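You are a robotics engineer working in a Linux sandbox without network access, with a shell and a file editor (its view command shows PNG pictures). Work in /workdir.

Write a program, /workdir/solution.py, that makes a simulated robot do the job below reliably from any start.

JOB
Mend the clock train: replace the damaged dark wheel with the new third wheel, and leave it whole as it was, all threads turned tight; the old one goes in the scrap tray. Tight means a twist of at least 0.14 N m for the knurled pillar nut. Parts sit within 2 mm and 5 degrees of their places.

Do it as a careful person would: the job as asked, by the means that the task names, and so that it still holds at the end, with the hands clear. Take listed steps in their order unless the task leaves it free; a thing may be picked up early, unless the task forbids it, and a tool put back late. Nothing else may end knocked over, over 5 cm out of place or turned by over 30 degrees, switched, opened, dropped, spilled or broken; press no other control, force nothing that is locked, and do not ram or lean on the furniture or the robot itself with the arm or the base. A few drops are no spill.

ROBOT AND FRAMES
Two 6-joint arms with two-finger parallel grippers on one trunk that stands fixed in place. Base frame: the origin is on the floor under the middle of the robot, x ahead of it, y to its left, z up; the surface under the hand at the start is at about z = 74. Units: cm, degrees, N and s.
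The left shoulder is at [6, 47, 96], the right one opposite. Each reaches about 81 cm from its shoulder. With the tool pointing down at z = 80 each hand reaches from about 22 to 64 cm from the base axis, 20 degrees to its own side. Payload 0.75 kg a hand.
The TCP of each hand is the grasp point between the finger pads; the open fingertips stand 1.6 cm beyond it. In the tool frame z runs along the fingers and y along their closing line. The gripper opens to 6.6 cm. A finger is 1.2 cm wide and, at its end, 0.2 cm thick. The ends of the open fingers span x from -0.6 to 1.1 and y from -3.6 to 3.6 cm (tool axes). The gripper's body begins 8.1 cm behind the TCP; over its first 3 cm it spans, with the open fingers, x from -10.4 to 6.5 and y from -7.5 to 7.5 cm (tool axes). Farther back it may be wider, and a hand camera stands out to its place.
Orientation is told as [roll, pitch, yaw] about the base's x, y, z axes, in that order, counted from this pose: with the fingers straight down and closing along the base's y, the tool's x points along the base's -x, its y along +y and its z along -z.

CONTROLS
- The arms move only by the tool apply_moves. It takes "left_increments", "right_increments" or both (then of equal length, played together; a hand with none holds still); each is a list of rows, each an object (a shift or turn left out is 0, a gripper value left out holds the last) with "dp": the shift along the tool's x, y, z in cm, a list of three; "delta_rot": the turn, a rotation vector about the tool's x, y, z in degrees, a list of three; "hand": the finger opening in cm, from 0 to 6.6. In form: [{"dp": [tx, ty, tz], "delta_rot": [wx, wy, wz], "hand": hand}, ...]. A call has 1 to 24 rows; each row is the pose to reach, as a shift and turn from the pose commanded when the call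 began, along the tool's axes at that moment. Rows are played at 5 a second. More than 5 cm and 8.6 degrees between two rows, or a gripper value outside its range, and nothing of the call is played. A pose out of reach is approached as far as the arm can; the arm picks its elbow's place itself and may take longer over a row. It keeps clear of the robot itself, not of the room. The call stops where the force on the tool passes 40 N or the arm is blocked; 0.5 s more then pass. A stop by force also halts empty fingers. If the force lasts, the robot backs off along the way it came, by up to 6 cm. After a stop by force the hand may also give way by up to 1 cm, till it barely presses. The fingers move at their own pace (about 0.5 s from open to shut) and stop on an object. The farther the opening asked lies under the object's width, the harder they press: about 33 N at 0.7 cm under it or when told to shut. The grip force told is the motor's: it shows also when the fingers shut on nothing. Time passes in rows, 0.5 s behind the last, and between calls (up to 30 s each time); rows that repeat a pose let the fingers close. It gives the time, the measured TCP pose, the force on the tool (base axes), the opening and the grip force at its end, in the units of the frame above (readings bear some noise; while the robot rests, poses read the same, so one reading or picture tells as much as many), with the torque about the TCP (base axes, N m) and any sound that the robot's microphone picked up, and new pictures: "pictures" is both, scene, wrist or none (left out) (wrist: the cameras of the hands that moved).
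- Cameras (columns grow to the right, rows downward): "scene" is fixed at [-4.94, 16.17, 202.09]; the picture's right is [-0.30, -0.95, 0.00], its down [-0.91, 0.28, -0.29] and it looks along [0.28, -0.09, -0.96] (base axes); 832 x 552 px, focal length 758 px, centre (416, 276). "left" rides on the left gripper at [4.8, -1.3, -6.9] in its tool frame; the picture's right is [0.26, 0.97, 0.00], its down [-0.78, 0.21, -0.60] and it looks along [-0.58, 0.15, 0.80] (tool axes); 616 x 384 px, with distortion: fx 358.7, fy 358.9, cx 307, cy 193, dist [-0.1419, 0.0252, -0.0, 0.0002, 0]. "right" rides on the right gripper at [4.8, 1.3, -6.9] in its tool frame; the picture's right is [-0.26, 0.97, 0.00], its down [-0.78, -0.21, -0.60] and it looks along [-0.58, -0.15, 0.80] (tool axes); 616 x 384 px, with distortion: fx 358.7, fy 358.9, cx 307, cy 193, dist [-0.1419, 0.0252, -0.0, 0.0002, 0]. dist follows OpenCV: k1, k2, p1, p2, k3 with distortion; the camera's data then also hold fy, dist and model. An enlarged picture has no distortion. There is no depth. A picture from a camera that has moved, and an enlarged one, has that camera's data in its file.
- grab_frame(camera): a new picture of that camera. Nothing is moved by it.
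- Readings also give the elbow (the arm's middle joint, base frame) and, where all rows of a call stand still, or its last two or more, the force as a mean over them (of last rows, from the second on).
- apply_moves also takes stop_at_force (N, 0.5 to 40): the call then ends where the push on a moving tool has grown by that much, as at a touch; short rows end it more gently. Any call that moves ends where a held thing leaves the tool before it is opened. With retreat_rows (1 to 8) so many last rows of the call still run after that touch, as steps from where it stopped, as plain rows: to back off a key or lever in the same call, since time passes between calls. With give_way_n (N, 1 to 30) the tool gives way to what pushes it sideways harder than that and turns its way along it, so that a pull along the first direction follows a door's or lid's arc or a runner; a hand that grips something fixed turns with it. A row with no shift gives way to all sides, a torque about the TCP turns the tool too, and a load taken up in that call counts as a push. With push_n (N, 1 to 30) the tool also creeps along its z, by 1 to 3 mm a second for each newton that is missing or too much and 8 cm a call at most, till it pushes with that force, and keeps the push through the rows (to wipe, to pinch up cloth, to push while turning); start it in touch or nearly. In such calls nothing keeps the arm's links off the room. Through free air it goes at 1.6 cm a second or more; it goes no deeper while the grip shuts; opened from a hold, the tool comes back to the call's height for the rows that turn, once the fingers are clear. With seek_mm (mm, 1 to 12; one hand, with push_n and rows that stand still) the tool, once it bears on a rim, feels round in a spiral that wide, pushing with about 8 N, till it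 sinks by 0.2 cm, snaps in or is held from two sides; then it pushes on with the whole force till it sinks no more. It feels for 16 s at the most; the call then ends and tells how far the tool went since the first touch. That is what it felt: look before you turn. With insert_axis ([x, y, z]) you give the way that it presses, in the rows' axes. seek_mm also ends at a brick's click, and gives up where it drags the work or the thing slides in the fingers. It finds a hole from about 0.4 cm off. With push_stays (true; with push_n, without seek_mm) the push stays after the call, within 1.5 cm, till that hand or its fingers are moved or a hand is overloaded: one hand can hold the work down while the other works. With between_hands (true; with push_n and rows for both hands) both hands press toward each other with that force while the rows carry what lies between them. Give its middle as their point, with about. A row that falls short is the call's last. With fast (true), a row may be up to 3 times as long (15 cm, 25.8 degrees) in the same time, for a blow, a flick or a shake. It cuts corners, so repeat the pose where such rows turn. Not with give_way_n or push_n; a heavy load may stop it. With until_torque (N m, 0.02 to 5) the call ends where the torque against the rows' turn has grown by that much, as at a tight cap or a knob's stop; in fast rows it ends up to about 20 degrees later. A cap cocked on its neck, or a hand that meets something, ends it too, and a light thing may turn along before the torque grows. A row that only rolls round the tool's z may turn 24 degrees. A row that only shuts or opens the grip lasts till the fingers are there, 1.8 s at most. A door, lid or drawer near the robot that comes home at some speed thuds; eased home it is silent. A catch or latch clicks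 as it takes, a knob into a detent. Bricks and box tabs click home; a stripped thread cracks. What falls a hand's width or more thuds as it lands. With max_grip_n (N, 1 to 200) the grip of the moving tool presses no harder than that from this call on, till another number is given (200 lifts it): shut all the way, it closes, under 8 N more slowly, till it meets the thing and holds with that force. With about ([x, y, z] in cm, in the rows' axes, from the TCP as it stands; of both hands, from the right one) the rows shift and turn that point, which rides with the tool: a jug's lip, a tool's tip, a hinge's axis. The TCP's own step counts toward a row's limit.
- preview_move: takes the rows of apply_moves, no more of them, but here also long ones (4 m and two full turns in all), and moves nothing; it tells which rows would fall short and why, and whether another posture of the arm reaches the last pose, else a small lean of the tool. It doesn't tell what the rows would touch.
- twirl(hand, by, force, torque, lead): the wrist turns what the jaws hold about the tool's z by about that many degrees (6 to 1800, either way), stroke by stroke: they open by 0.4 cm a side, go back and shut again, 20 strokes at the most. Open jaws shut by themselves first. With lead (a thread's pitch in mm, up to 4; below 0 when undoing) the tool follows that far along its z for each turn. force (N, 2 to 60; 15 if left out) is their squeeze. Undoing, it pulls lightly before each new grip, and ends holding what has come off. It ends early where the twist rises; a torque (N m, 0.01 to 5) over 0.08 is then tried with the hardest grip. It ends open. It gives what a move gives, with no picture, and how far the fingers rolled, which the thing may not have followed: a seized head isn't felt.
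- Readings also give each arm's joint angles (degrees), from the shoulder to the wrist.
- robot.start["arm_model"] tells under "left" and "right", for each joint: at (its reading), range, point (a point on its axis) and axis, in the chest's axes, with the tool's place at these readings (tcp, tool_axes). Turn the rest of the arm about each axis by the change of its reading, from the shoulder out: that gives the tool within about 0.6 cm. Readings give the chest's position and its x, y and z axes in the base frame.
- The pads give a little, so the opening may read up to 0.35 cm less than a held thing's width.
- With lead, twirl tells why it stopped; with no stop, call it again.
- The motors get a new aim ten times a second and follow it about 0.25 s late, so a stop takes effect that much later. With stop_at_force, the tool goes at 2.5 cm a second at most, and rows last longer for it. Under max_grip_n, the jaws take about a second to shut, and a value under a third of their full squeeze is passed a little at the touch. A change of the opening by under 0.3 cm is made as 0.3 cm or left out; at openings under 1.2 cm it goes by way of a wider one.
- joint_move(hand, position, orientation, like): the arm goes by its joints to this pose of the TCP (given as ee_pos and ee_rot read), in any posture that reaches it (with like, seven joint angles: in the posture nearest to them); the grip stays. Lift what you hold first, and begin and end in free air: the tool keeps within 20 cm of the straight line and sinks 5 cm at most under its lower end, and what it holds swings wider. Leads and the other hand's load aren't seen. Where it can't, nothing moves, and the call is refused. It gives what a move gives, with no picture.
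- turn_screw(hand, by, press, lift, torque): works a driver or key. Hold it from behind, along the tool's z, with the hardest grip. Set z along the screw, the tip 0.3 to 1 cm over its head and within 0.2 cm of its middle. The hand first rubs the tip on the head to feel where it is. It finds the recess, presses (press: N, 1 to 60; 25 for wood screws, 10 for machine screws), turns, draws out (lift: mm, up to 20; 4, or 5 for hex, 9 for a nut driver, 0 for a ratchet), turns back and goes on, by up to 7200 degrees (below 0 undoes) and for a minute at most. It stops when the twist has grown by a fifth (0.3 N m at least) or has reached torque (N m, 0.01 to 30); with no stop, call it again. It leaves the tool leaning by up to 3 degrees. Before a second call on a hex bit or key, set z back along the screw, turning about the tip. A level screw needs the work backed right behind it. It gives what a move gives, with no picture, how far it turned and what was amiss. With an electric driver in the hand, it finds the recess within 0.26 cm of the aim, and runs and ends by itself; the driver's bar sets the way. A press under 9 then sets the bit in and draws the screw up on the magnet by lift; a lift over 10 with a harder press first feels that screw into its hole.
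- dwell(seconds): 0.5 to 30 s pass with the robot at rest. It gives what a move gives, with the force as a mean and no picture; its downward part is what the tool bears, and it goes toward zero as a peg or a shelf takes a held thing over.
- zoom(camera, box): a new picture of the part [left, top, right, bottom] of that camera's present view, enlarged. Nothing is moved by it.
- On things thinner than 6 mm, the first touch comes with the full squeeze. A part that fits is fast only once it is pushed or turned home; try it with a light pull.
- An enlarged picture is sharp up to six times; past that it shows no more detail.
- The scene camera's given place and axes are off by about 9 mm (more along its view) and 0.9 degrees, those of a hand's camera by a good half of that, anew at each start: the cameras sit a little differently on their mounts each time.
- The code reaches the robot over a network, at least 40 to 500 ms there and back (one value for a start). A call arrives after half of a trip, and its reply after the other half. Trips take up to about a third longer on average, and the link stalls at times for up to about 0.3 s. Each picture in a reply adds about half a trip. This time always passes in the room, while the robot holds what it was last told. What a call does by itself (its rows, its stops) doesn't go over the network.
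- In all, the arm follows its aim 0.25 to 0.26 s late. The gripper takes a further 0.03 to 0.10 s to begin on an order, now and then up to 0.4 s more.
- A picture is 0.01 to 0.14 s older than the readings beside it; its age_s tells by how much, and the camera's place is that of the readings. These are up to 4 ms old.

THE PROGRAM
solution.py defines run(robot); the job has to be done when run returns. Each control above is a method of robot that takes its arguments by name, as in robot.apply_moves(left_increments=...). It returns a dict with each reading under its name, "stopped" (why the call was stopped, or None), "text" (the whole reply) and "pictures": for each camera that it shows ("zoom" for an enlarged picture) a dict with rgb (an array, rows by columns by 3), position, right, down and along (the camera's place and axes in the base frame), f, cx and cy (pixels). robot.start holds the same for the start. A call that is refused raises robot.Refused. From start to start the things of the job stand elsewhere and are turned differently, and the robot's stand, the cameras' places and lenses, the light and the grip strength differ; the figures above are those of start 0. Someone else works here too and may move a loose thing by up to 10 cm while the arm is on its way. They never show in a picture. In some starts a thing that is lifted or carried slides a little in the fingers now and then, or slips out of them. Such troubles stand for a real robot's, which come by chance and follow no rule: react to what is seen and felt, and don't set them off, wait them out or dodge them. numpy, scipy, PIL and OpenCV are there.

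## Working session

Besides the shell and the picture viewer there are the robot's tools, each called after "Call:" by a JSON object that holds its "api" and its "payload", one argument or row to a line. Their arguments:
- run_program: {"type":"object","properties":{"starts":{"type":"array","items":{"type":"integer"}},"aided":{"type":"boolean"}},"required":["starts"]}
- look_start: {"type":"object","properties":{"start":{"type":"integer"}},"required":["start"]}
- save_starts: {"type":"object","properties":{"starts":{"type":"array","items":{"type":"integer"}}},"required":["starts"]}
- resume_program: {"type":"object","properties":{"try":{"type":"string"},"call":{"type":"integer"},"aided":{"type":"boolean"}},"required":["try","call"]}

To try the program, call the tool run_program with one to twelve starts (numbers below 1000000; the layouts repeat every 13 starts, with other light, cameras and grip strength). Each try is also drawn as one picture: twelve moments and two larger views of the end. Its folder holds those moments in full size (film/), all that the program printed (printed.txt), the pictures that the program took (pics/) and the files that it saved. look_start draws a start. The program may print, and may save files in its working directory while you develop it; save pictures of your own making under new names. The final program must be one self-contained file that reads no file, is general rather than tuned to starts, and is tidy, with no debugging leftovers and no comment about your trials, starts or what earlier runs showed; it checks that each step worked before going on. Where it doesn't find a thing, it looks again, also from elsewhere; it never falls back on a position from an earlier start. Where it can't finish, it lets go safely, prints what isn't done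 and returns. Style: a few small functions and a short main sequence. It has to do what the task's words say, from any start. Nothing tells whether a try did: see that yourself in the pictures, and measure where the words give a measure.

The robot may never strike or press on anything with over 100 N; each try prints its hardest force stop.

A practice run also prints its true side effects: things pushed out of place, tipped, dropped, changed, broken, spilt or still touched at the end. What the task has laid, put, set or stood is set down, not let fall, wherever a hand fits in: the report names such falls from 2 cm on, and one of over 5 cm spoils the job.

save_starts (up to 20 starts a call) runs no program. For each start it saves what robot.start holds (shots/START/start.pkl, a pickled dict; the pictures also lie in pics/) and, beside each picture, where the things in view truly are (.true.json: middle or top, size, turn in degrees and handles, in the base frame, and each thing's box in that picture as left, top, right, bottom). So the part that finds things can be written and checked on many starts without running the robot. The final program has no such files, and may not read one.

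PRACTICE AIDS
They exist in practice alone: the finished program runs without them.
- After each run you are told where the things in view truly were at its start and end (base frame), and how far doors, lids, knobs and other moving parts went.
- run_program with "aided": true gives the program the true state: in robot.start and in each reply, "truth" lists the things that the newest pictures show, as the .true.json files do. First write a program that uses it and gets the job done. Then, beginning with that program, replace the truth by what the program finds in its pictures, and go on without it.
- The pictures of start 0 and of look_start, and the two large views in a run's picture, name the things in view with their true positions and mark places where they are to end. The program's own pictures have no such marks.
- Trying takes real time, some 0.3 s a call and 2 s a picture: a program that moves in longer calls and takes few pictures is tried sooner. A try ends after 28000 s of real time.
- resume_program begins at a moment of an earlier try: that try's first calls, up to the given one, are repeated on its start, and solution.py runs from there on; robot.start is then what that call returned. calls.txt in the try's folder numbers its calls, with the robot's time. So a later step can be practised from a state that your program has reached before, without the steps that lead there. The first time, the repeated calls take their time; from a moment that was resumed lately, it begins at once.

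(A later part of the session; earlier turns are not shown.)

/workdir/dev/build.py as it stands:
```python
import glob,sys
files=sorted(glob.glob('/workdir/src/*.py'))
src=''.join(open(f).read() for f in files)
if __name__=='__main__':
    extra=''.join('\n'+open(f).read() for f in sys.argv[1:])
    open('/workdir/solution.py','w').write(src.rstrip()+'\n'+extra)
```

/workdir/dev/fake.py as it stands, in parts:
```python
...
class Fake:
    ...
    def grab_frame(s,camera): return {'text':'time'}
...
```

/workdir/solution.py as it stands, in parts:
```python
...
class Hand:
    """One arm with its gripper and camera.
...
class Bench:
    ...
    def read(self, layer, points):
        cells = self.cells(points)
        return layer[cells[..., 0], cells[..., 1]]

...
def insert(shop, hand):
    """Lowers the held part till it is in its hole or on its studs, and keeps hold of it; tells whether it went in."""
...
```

Call:
{"api": "run_program", "payload": {
  "starts": [200,201,202,203,204,205,206,207,208,209,210,211]
}}

```text
start 200: the program ran to its end; ended at 1026 s after 462 calls; force stops 0; side effects: none; picture: runs/053_start200/film.png
truly, at the start (base frame, cm): spring barrel middle [38.5, -1.8, 78.9], turned -90.0 degrees; centre wheel middle [38.5, -5.5, 78.9], turned -90.0 degrees; third wheel middle [33.7, 23.4, 75.7], turned 78.0 degrees; escape wheel middle [38.5, -11.6, 78.9], turned -90.0 degrees; train bridge middle [38.5, -6.0, 81.8], turned -90.0 degrees; knurled pillar nut middle [38.5, 2.7, 82.7], turned -90.0 degrees; knurled pillar nut middle [38.5, -14.7, 82.7], turned -90.0 degrees; damaged dark wheel middle [38.5, -8.8, 78.9], turned -90.0 degrees; scrap top [35.5, -26.5, 74.4], turned -90.0 degrees; scrap tray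 middle [35.5, -26.5, 75.2], turned -90.0 degrees; wheel block middle [36.0, 13.0, 75.0], turned -90.0 degrees; sweep hand middle [25.5, 33.5, 76.1], turned -90.0 degrees; leaflet middle [65.5, -8.2, 87.3], turned -99.0 degrees; long clock hand middle [25.9, 39.0, 76.0], turned -90.0 degrees
truly, at the end (base frame, cm): spring barrel middle [38.5, -1.8, 78.9], turned -90.0 degrees; centre wheel middle [38.5, -5.5, 78.9], turned -90.0 degrees; third wheel middle [38.5, -8.7, 78.9], turned 10.0 degrees; escape wheel middle [38.5, -11.6, 78.9], turned -107.0 degrees; train bridge middle [38.5, -6.0, 81.8], turned -90.0 degrees; knurled pillar nut middle [38.5, 2.7, 82.7], turned -14.0 degrees; knurled pillar nut middle [38.5, -14.7, 82.7], turned 9.0 degrees; damaged dark wheel middle [31.7, -27.5, 76.1], turned -66.0 degrees; scrap top [35.5, -26.5, 74.4], turned -90.0 degrees; glazed clock bezel middle [42.0, 44.5, 74.7], turned -90.0 degrees; hour stud middle [27.9, 49.8, 76.1], turned -90.0 degrees; short clock hand middle [25.0, 44.5, 76.0], turned -90.0 degrees; hour stud middle [23.5, 49.8, 76.1], turned -90.0 degrees; long clock hand middle [25.9, 39.0, 76.0], turned -90.0 degrees; wooden clock case middle [42.9, 63.5, 75.1], turned -90.0 degrees; hands board middle [25.7, 43.0, 75.0], turned -90.0 degrees

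start 201: the program ran to its end; ended at 910 s after 446 calls; force stops 0; side effects: none; picture: runs/053_start201/film.png
truly, at the start (base frame, cm): spring barrel middle [38.5, 8.2, 78.9], turned -90.0 degrees; centre wheel middle [38.5, 4.5, 78.9], turned -90.0 degrees; third wheel middle [47.5, 6.8, 75.7], turned -34.0 degrees; escape wheel middle [38.5, -1.6, 78.9], turned -90.0 degrees; train bridge middle [38.5, 4.0, 81.8], turned -90.0 degrees; knurled pillar nut middle [38.5, 12.7, 82.7], turned -90.0 degrees; knurled pillar nut middle [38.5, -4.7, 82.7], turned -90.0 degrees; damaged dark wheel middle [38.5, 1.2, 78.9], turned -90.0 degrees; scrap top [35.5, -16.5, 74.4], turned -90.0 degrees; wheel block middle [36.0, 23.0, 75.0], turned -90.0 degrees; scrap tray middle [35.5, -16.5, 75.2], turned -90.0 degrees; sweep hand middle [25.5, 43.5, 76.1], turned -90.0 degrees; leaflet middle [67.4, 8.0, 87.3], turned -86.0 degrees; long clock hand middle [25.9, 49.0, 76.0], turned -90.0 degrees
truly, at the end (base frame, cm): spring barrel middle [38.5, 8.2, 78.9], turned -90.0 degrees; centre wheel middle [38.5, 4.5, 78.9], turned -90.0 degrees; third wheel middle [38.5, 1.3, 78.9], turned 28.0 degrees; escape wheel middle [38.5, -1.6, 78.9], turned -159.0 degrees; train bridge middle [38.5, 4.0, 81.8], turned -90.0 degrees; knurled pillar nut middle [38.5, 12.7, 82.7], turned -27.0 degrees; knurled pillar nut middle [38.5, -4.7, 82.7], turned -39.0 degrees; damaged dark wheel middle [35.5, -16.5, 76.1], turned -130.0 degrees; scrap top [35.5, -16.5, 74.4], turned -90.0 degrees; glazed clock bezel middle [42.0, 54.5, 74.7], turned -90.0 degrees; long clock hand middle [25.9, 49.0, 76.0], turned -90.0 degrees; hour stud middle [27.9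, 59.8, 76.1], turned -90.0 degrees; sweep hand middle [25.5, 43.5, 76.1], turned -90.0 degrees; short clock hand middle [25.0, 54.5, 76.0], turned -90.0 degrees; hands board middle [25.7, 53.0, 75.0], turned -90.0 degrees; hour stud middle [23.5, 59.8, 76.1], turned -90.0 degrees

start 202: the program ran to its end; ended at 825 s after 413 calls; force stops 0; side effects: none; picture: runs/053_start202/film.png
truly, at the start (base frame, cm): spring barrel middle [50.7, -10.8, 78.9], turned -135.0 degrees; centre wheel middle [48.1, -13.5, 78.9], turned -135.0 degrees; third wheel middle [42.4, -2.4, 75.7], turned -130.0 degrees; escape wheel middle [43.8, -17.8, 78.9], turned -135.0 degrees; train bridge middle [47.7, -13.8, 81.8], turned -135.0 degrees; knurled pillar nut middle [53.9, -7.6, 82.7], turned -135.0 degrees; knurled pillar nut middle [41.6, -19.9, 82.7], turned -135.0 degrees; damaged dark wheel middle [45.8, -15.8, 78.9], turned -135.0 degrees; scrap top [36.9, -27.3, 74.4], turned 47.0 degrees; scrap tray middle [36.9, -27.3, 75.2], turned 47.0 degrees; wheel block middle [59.4, 1.4, 75.0], turned -135.0 degrees; leaflet middle [73.2, -25.6, 87.3], turned -136.0 degrees; sweep hand middle [66.5, 23.3, 76.1], turned -135.0 degrees
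truly, at the end (base frame, cm): spring barrel middle [50.7, -10.8, 78.9], turned -135.0 degrees; centre wheel middle [48.1, -13.5, 78.9], turned -135.0 degrees; third wheel middle [45.8, -15.7, 78.9], turned 7.0 degrees; escape wheel middle [43.8, -17.8, 78.9], turned 158.0 degrees; train bridge middle [47.8, -13.8, 81.8], turned -135.0 degrees; knurled pillar nut middle [53.9, -7.6, 82.7], turned -108.0 degrees; knurled pillar nut middle [41.6, -19.9, 82.7], turned -65.0 degrees; damaged dark wheel middle [37.2, -27.3, 76.1], turned 119.0 degrees; scrap top [36.9, -27.3, 74.4], turned 47.0 degrees; scrap tray middle [36.9, -27.3, 75.2], turned 47.0 degrees; sweep hand middle [66.5, 23.3, 76.1], turned -135.0 degrees; leaflet middle [73.2, -25.6, 87.3], turned -136.0 degrees

start 203: the program ran to its end; ended at 926 s after 462 calls; force stops 0; side effects: none; picture: runs/053_start203/film.png
truly, at the start (base frame, cm): spring barrel middle [50.7, -10.8, 78.9], turned -135.0 degrees; centre wheel middle [48.1, -13.5, 78.9], turned -135.0 degrees; third wheel middle [32.9, -16.9, 75.7], turned -64.0 degrees; escape wheel middle [43.8, -17.8, 78.9], turned -135.0 degrees; train bridge middle [47.7, -13.8, 81.8], turned -135.0 degrees; knurled pillar nut middle [53.9, -7.6, 82.7], turned -135.0 degrees; knurled pillar nut middle [41.6, -19.9, 82.7], turned -135.0 degrees; damaged dark wheel middle [45.8, -15.8, 78.9], turned -135.0 degrees; scrap top [31.1, -26.2, 74.4], turned -135.0 degrees; leaflet middle [59.1, -30.3, 87.3], turned -133.0 degrees; scrap tray middle [31.1, -26.2, 75.2], turned -135.0 degrees; wheel block middle [59.4, 1.4, 75.0], turned -135.0 degrees; sweep hand middle [66.5, 23.3, 76.1], turned -135.0 degrees
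truly, at the end (base frame, cm): spring barrel middle [50.7, -10.8, 78.9], turned -135.0 degrees; centre wheel middle [48.1, -13.5, 78.9], turned -135.0 degrees; third wheel middle [45.8, -15.8, 78.9], turned 86.0 degrees; escape wheel middle [43.8, -17.7, 78.9], turned 177.0 degrees; train bridge middle [47.8, -13.8, 81.8], turned -135.0 degrees; knurled pillar nut middle [53.9, -7.6, 82.7], turned -115.0 degrees; knurled pillar nut middle [41.6, -19.9, 82.7], turned -122.0 degrees; damaged dark wheel middle [31.5, -26.1, 76.2], turned -49.0 degrees; scrap top [31.1, -26.2, 74.4], turned -135.0 degrees; leaflet middle [59.1, -30.3, 87.3], turned -133.0 degrees; scrap tray middle [31.1, -26.2, 75.2], turned -135.0 degrees

start 204: the program ran to its end; ended at 922 s after 427 calls; force stops 0; side effects: none; picture: runs/053_start204/film.png
truly, at the start (base frame, cm): spring barrel middle [50.7, -10.8, 78.9], turned -135.0 degrees; centre wheel middle [48.1, -13.5, 78.9], turned -135.0 degrees; third wheel middle [38.3, -9.0, 75.7], turned -97.0 degrees; escape wheel middle [43.8, -17.8, 78.9], turned -135.0 degrees; train bridge middle [47.7, -13.8, 81.8], turned -135.0 degrees; knurled pillar nut middle [53.9, -7.6, 82.7], turned -135.0 degrees; knurled pillar nut middle [41.6, -19.9, 82.7], turned -135.0 degrees; damaged dark wheel middle [45.8, -15.8, 78.9], turned -135.0 degrees; scrap top [36.3, -27.9, 74.4], turned 133.0 degrees; scrap tray middle [36.3, -27.9, 75.2], turned 133.0 degrees; wheel block middle [59.4, 1.4, 75.0], turned -135.0 degrees; leaflet middle [73.2, -24.6, 87.3], turned -150.0 degrees; sweep hand middle [66.5, 23.3, 76.1], turned -135.0 degrees
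truly, at the end (base frame, cm): spring barrel middle [50.7, -10.8, 78.9], turned -135.0 degrees; centre wheel middle [48.1, -13.5, 78.9], turned -135.0 degrees; third wheel middle [45.8, -15.7, 78.9], turned 9.0 degrees; escape wheel middle [43.8, -17.7, 78.9], turned 170.0 degrees; train bridge middle [47.8, -13.8, 81.8], turned -135.0 degrees; knurled pillar nut middle [53.9, -7.6, 82.7], turned 117.0 degrees; knurled pillar nut middle [41.6, -19.9, 82.7], turned -88.0 degrees; damaged dark wheel middle [36.1, -28.1, 76.1], turned 177.0 degrees; scrap top [36.3, -27.9, 74.4], turned 133.0 degrees; scrap tray middle [36.3, -27.9, 75.2], turned 133.0 degrees

start 205: the program ran to its end; ended at 902 s after 471 calls; force stops 0; side effects: none; picture: runs/053_start205/film.png
truly, at the start (base frame, cm): spring barrel middle [54.2, -7.3, 78.9], turned -135.0 degrees; centre wheel middle [51.6, -9.9, 78.9], turned -135.0 degrees; third wheel middle [51.5, 0.7, 75.8], turned 143.0 degrees; escape wheel middle [47.3, -14.2, 78.9], turned -135.0 degrees; train bridge middle [51.3, -10.3, 81.8], turned -135.0 degrees; knurled pillar nut middle [57.4, -4.1, 82.7], turned -135.0 degrees; knurled pillar nut middle [45.1, -16.4, 82.7], turned -135.0 degrees; damaged dark wheel middle [49.3, -12.2, 78.9], turned -135.0 degrees; scrap top [34.6, -22.6, 74.4], turned -135.0 degrees; scrap tray middle [34.6, -22.6, 75.2], turned -135.0 degrees; wheel block middle [62.9, 4.9, 75.0], turned -135.0 degrees; leaflet middle [70.8, -20.6, 87.3], turned -127.0 degrees
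truly, at the end (base frame, cm): spring barrel middle [54.2, -7.3, 78.9], turned -135.0 degrees; centre wheel middle [51.6, -9.9, 78.9], turned -135.0 degrees; third wheel middle [43.4, -6.3, 76.3], turned 96.0 degrees; escape wheel middle [27.7, -17.4, 75.2], turned -69.0 degrees; train bridge middle [38.8, -6.6, 74.2], turned -150.0 degrees; knurled pillar nut middle [40.9, 0.1, 74.7], turned -95.0 degrees; knurled pillar nut middle [43.3, -30.6, 74.7], turned -40.0 degrees; damaged dark wheel middle [34.8, -22.6, 76.1], turned -90.0 degrees; scrap top [34.6, -22.6, 74.4], turned -135.0 degrees; scrap tray middle [34.6, -22.6, 75.2], turned -135.0 degrees; leaflet middle [70.8, -20.6, 87.3], turned -127.0 degrees
Trying again: the second pillar nut slipped out of the fingers.
Trying again: the escape wheel lies out of reach.
Trying again: the escape wheel lies out of reach.
Trying again: the escape wheel lies out of reach.
Stopped: the escape wheel lies out of reach. Not done: fit the escape wheel, fit the train bridge, fit the second pillar nut, fit the first pillar nut.

start 206: the program ran to its end; ended at 735 s after 402 calls; force stops 0; side effects: none; picture: runs/053_start206/film.png
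truly, at the start (base frame, cm): spring barrel middle [38.5, 8.2, 78.9], turned -90.0 degrees; centre wheel middle [38.5, 4.5, 78.9], turned -90.0 degrees; third wheel middle [43.9, 7.4, 76.9], turned 176.0 degrees; escape wheel middle [38.5, -1.6, 78.9], turned -90.0 degrees; train bridge middle [38.5, 4.0, 81.8], turned -90.0 degrees; knurled pillar nut middle [38.5, 12.7, 82.7], turned -90.0 degrees; knurled pillar nut middle [38.5, -4.7, 82.7], turned -90.0 degrees; damaged dark wheel middle [38.5, 1.3, 78.9], turned -90.0 degrees; scrap top [35.5, -16.5, 74.4], turned -90.0 degrees; scrap tray middle [35.5, -16.5, 75.2], turned -90.0 degrees; wheel block middle [36.0, 23.0, 75.0], turned -90.0 degrees; leaflet middle [62.0, 15.7, 87.3], turned -85.0 degrees; sweep hand middle [25.5, 43.5, 76.1], turned -90.0 degrees; long clock hand middle [25.8, 49.0, 76.0], turned -90.0 degrees
truly, at the end (base frame, cm): spring barrel middle [38.5, 8.2, 78.9], turned -90.0 degrees; centre wheel middle [38.5, 4.5, 78.9], turned -90.0 degrees; third wheel middle [38.5, 1.2, 78.9], turned -36.0 degrees; escape wheel middle [38.5, -1.6, 78.9], turned 154.0 degrees; train bridge middle [38.5, 4.0, 81.8], turned -90.0 degrees; knurled pillar nut middle [38.5, 12.7, 82.7], turned -89.0 degrees; knurled pillar nut middle [38.5, -4.7, 82.7], turned -29.0 degrees; damaged dark wheel middle [35.4, -16.4, 76.1], turned -116.0 degrees; scrap top [35.5, -16.5, 74.4], turned -90.0 degrees; glazed clock bezel middle [42.0, 54.5, 74.7], turned -90.0 degrees; long clock hand middle [25.8, 49.0, 76.0], turned -90.0 degrees; hour stud middle [27.9, 59.8, 76.1], turned -90.0 degrees; sweep hand middle [25.5, 43.5, 76.1], turned -90.0 degrees; short clock hand middle [24.9, 54.5, 76.0], turned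 -90.0 degrees; hands board middle [25.7, 53.0, 75.0], turned -90.0 degrees; hour stud middle [23.5, 59.8, 76.1], turned -90.0 degrees

start 207: the program ran to its end; ended at 838 s after 412 calls; force stops 0; side effects: none; picture: runs/053_start207/film.png
truly, at the start (base frame, cm): spring barrel middle [38.5, 8.2, 78.9], turned -90.0 degrees; centre wheel middle [38.5, 4.5, 78.9], turned -90.0 degrees; third wheel middle [48.9, 17.0, 75.7], turned 48.0 degrees; escape wheel middle [38.5, -1.6, 78.9], turned -90.0 degrees; train bridge middle [38.5, 4.0, 81.8], turned -90.0 degrees; knurled pillar nut middle [38.5, 12.7, 82.7], turned -90.0 degrees; knurled pillar nut middle [38.5, -4.7, 82.7], turned -90.0 degrees; damaged dark wheel middle [38.5, 1.2, 78.9], turned -90.0 degrees; scrap top [35.5, -16.5, 74.4], turned -90.0 degrees; scrap tray middle [35.5, -16.5, 75.2], turned -90.0 degrees; wheel block middle [36.0, 23.0, 75.0], turned -90.0 degrees; leaflet middle [65.9, 5.2, 87.3], turned -97.0 degrees
truly, at the end (base frame, cm): spring barrel middle [38.5, 8.2, 78.9], turned -90.0 degrees; centre wheel middle [38.5, 4.5, 78.9], turned -90.0 degrees; third wheel middle [38.5, 1.3, 78.9], turned 48.0 degrees; escape wheel middle [38.5, -1.6, 78.9], turned -4.0 degrees; train bridge middle [38.5, 4.0, 81.8], turned -90.0 degrees; knurled pillar nut middle [38.5, 12.7, 82.7], turned -27.0 degrees; knurled pillar nut middle [38.5, -4.7, 82.7], turned -109.0 degrees; damaged dark wheel middle [35.4, -16.5, 76.1], turned -115.0 degrees; scrap top [35.5, -16.5, 74.4], turned -90.0 degrees; wheel block middle [36.0, 23.0, 75.0], turned -90.0 degrees

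start 208: the program ran to its end; ended at 1097 s after 675 calls; force stops 0; side effects: none; picture: runs/053_start208/film.png
truly, at the start (base frame, cm): spring barrel middle [38.5, 8.2, 78.9], turned -90.0 degrees; centre wheel middle [38.5, 4.5, 78.9], turned -90.0 degrees; third wheel middle [30.8, 17.0, 75.7], turned 88.0 degrees; escape wheel middle [38.5, -1.6, 78.9], turned -90.0 degrees; train bridge middle [38.5, 4.0, 81.8], turned -90.0 degrees; knurled pillar nut middle [38.5, 12.7, 82.7], turned -90.0 degrees; knurled pillar nut middle [38.5, -4.7, 82.7], turned -90.0 degrees; damaged dark wheel middle [38.5, 1.3, 78.9], turned -90.0 degrees; scrap top [35.5, -16.5, 74.4], turned -90.0 degrees; scrap tray middle [35.5, -16.5, 75.2], turned -90.0 degrees; wheel block middle [36.0, 23.0, 75.0], turned -90.0 degrees; leaflet middle [60.8, 6.8, 87.3], turned -101.0 degrees; long clock hand middle [25.8, 49.0, 76.0], turned -90.0 degrees; glazed clock bezel middle [42.0, 54.5, 74.7], turned -90.0 degrees
truly, at the end (base frame, cm): spring barrel middle [38.5, 8.2, 78.9], turned -90.0 degrees; centre wheel middle [38.5, 4.5, 78.9], turned -90.0 degrees; third wheel middle [38.5, 1.3, 78.9], turned -34.0 degrees; escape wheel middle [38.5, -1.6, 78.9], turned 116.0 degrees; train bridge middle [38.5, 4.0, 81.8], turned -90.0 degrees; knurled pillar nut middle [46.0, 28.6, 74.7], turned 58.0 degrees; knurled pillar nut middle [20.5, -10.8, 74.7], turned -55.0 degrees; damaged dark wheel middle [35.7, -16.3, 76.1], turned 170.0 degrees; scrap top [35.5, -16.5, 74.4], turned -90.0 degrees; glazed clock bezel middle [42.0, 54.5, 74.7], turned -90.0 degrees; wheel block middle [36.0, 23.0, 75.0], turned -90.0 degrees; leaflet middle [66.3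, 73.5, 87.3], turned -90.0 degrees
Trying again: the second pillar nut is nowhere to be seen.
Trying again: the second pillar nut could not be picked up.
Trying again: the second pillar nut could not be picked up.
Stopped: the second pillar nut could not be picked up. Not done: fit the second pillar nut, fit the first pillar nut.

start 209: the program ran to its end; ended at 767 s after 390 calls; force stops 0; side effects: none; picture: runs/053_start209/film.png
truly, at the start (base frame, cm): spring barrel middle [38.5, 8.2, 78.9], turned -90.0 degrees; centre wheel middle [38.5, 4.5, 78.9], turned -90.0 degrees; third wheel middle [46.3, -2.5, 75.8], turned 167.0 degrees; escape wheel middle [38.5, -1.6, 78.9], turned -90.0 degrees; train bridge middle [38.5, 4.0, 81.8], turned -90.0 degrees; knurled pillar nut middle [38.5, 12.7, 82.7], turned -90.0 degrees; knurled pillar nut middle [38.5, -4.7, 82.7], turned -90.0 degrees; damaged dark wheel middle [38.5, 1.2, 78.9], turned -90.0 degrees; scrap top [35.5, -16.5, 74.4], turned -90.0 degrees; wheel block middle [36.0, 23.0, 75.0], turned -90.0 degrees; scrap tray middle [35.5, -16.5, 75.2], turned -90.0 degrees; leaflet middle [68.1, 7.6, 87.3], turned -86.0 degrees; sweep hand middle [25.5, 43.5, 76.1], turned -90.0 degrees; long clock hand middle [25.9, 49.0, 76.0], turned -90.0 degrees
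truly, at the end (base frame, cm): spring barrel middle [38.5, 8.2, 78.9], turned -90.0 degrees; centre wheel middle [38.5, 4.5, 78.9], turned -90.0 degrees; third wheel middle [38.5, 1.3, 78.9], turned -77.0 degrees; escape wheel middle [38.5, -1.6, 78.9], turned -109.0 degrees; train bridge middle [38.5, 4.0, 81.8], turned -90.0 degrees; knurled pillar nut middle [38.5, 12.7, 82.7], turned -40.0 degrees; knurled pillar nut middle [38.5, -4.7, 82.7], turned -34.0 degrees; damaged dark wheel middle [35.4, -16.3, 76.1], turned -131.0 degrees; scrap top [35.5, -16.5, 74.4], turned -90.0 degrees; glazed clock bezel middle [42.0, 54.5, 74.7], turned -90.0 degrees; long clock hand middle [25.9, 49.0, 76.0], turned -90.0 degrees; sweep hand middle [25.5, 43.5, 76.1], turned -90.0 degrees; hour stud middle [27.9, 59.8, 76.1], turned -90.0 degrees; short clock hand middle [25.0, 54.5, 76.0], turned -90.0 degrees; hands board middle [25.7, 53.0, 75.0], turned -90.0 degrees; hour stud middle [23.5, 59.8, 76.1], turned -90.0 degrees

start 210: the program ran to its end; ended at 972 s after 503 calls; force stops 0; side effects: none; picture: runs/053_start210/film.png
truly, at the start (base frame, cm): spring barrel middle [54.2, -7.3, 78.9], turned -135.0 degrees; centre wheel middle [51.6, -9.9, 78.9], turned -135.0 degrees; third wheel middle [50.6, 18.2, 75.7], turned 56.0 degrees; escape wheel middle [47.3, -14.2, 78.9], turned -135.0 degrees; train bridge middle [51.3, -10.3, 81.8], turned -135.0 degrees; knurled pillar nut middle [57.4, -4.1, 82.7], turned -135.0 degrees; knurled pillar nut middle [45.1, -16.4, 82.7], turned -135.0 degrees; damaged dark wheel middle [49.3, -12.2, 78.9], turned -135.0 degrees; scrap top [34.6, -22.6, 74.4], turned -135.0 degrees; scrap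 tray middle [34.6, -22.6, 75.2], turned -135.0 degrees; wheel block middle [55.7, 10.5, 75.0], turned -129.0 degrees
truly, at the end (base frame, cm): spring barrel middle [54.2, -7.3, 78.9], turned -135.0 degrees; centre wheel middle [51.6, -9.9, 78.9], turned -135.0 degrees; third wheel middle [49.3, -12.2, 78.9], turned -4.0 degrees; escape wheel middle [47.3, -14.2, 78.9], turned 169.0 degrees; train bridge middle [51.3, -10.2, 81.8], turned -135.0 degrees; knurled pillar nut middle [57.4, -4.1, 82.7], turned -88.0 degrees; knurled pillar nut middle [45.1, -16.4, 82.7], turned -77.0 degrees; damaged dark wheel middle [34.9, -22.6, 76.1], turned -90.0 degrees; scrap top [34.6, -22.6, 74.4], turned -135.0 degrees; light switch rocker middle [62.5, -62.5, 119.3], turned to 7.0 degrees (shut -7.0, open 7.0); scrap tray middle [34.6, -22.6, 75.2], turned -135.0 degrees
truly, parts that move: light switch rocker turns from -7 (shut) to 7 (open) degrees: 7 at the start, 7 to 7 on the way, 7 at the end

start 211: the program ran to its end; ended at 780 s after 386 calls; force stops 0; side effects: ct worn on the floor; ct worn was dropped, not set down; picture: runs/053_start211/film.png
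truly, at the start (base frame, cm): spring barrel middle [54.2, -7.3, 78.9], turned -135.0 degrees; centre wheel middle [51.6, -9.9, 78.9], turned -135.0 degrees; third wheel middle [49.4, 7.2, 75.7], turned -51.0 degrees; escape wheel middle [47.3, -14.2, 78.9], turned -135.0 degrees; train bridge middle [51.3, -10.3, 81.8], turned -135.0 degrees; knurled pillar nut middle [57.4, -4.1, 82.7], turned -135.0 degrees; knurled pillar nut middle [45.1, -16.4, 82.7], turned -135.0 degrees; damaged dark wheel middle [49.3, -12.2, 78.9], turned -135.0 degrees; scrap top [34.6, -22.6, 74.4], turned -135.0 degrees; scrap tray middle [34.6, -22.6, 75.2], turned -135.0 degrees; leaflet middle [69.8, -27.8, 87.3], turned -116.0 degrees
truly, at the end (base frame, cm): spring barrel middle [54.2, -7.3, 78.9], turned -135.0 degrees; centre wheel middle [51.6, -9.9, 78.9], turned -135.0 degrees; third wheel middle [49.4, 7.2, 75.7], turned -51.0 degrees; escape wheel middle [26.3, -18.7, 75.2], turned -68.0 degrees; train bridge middle [36.3, -7.8, 74.2], turned -150.0 degrees; knurled pillar nut middle [45.3, 1.1, 74.7], turned -132.0 degrees; knurled pillar nut middle [46.5, -28.9, 74.7], turned -101.0 degrees; scrap top [34.6, -22.6, 74.4], turned -135.0 degrees; leaflet middle [69.8, -27.8, 87.3], turned -116.0 degrees; scrap tray middle [34.6, -22.6, 75.2], turned -135.0 degrees
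Trying again: the damaged wheel slipped out of the fingers.
Trying again: the damaged wheel lies out of reach.
Trying again: the damaged wheel lies out of reach.
Stopped: the damaged wheel lies out of reach. Not done: scrap the damaged wheel, fit the new wheel, fit the escape wheel, fit the train bridge, fit the second pillar nut, fit the first pillar nut.
```

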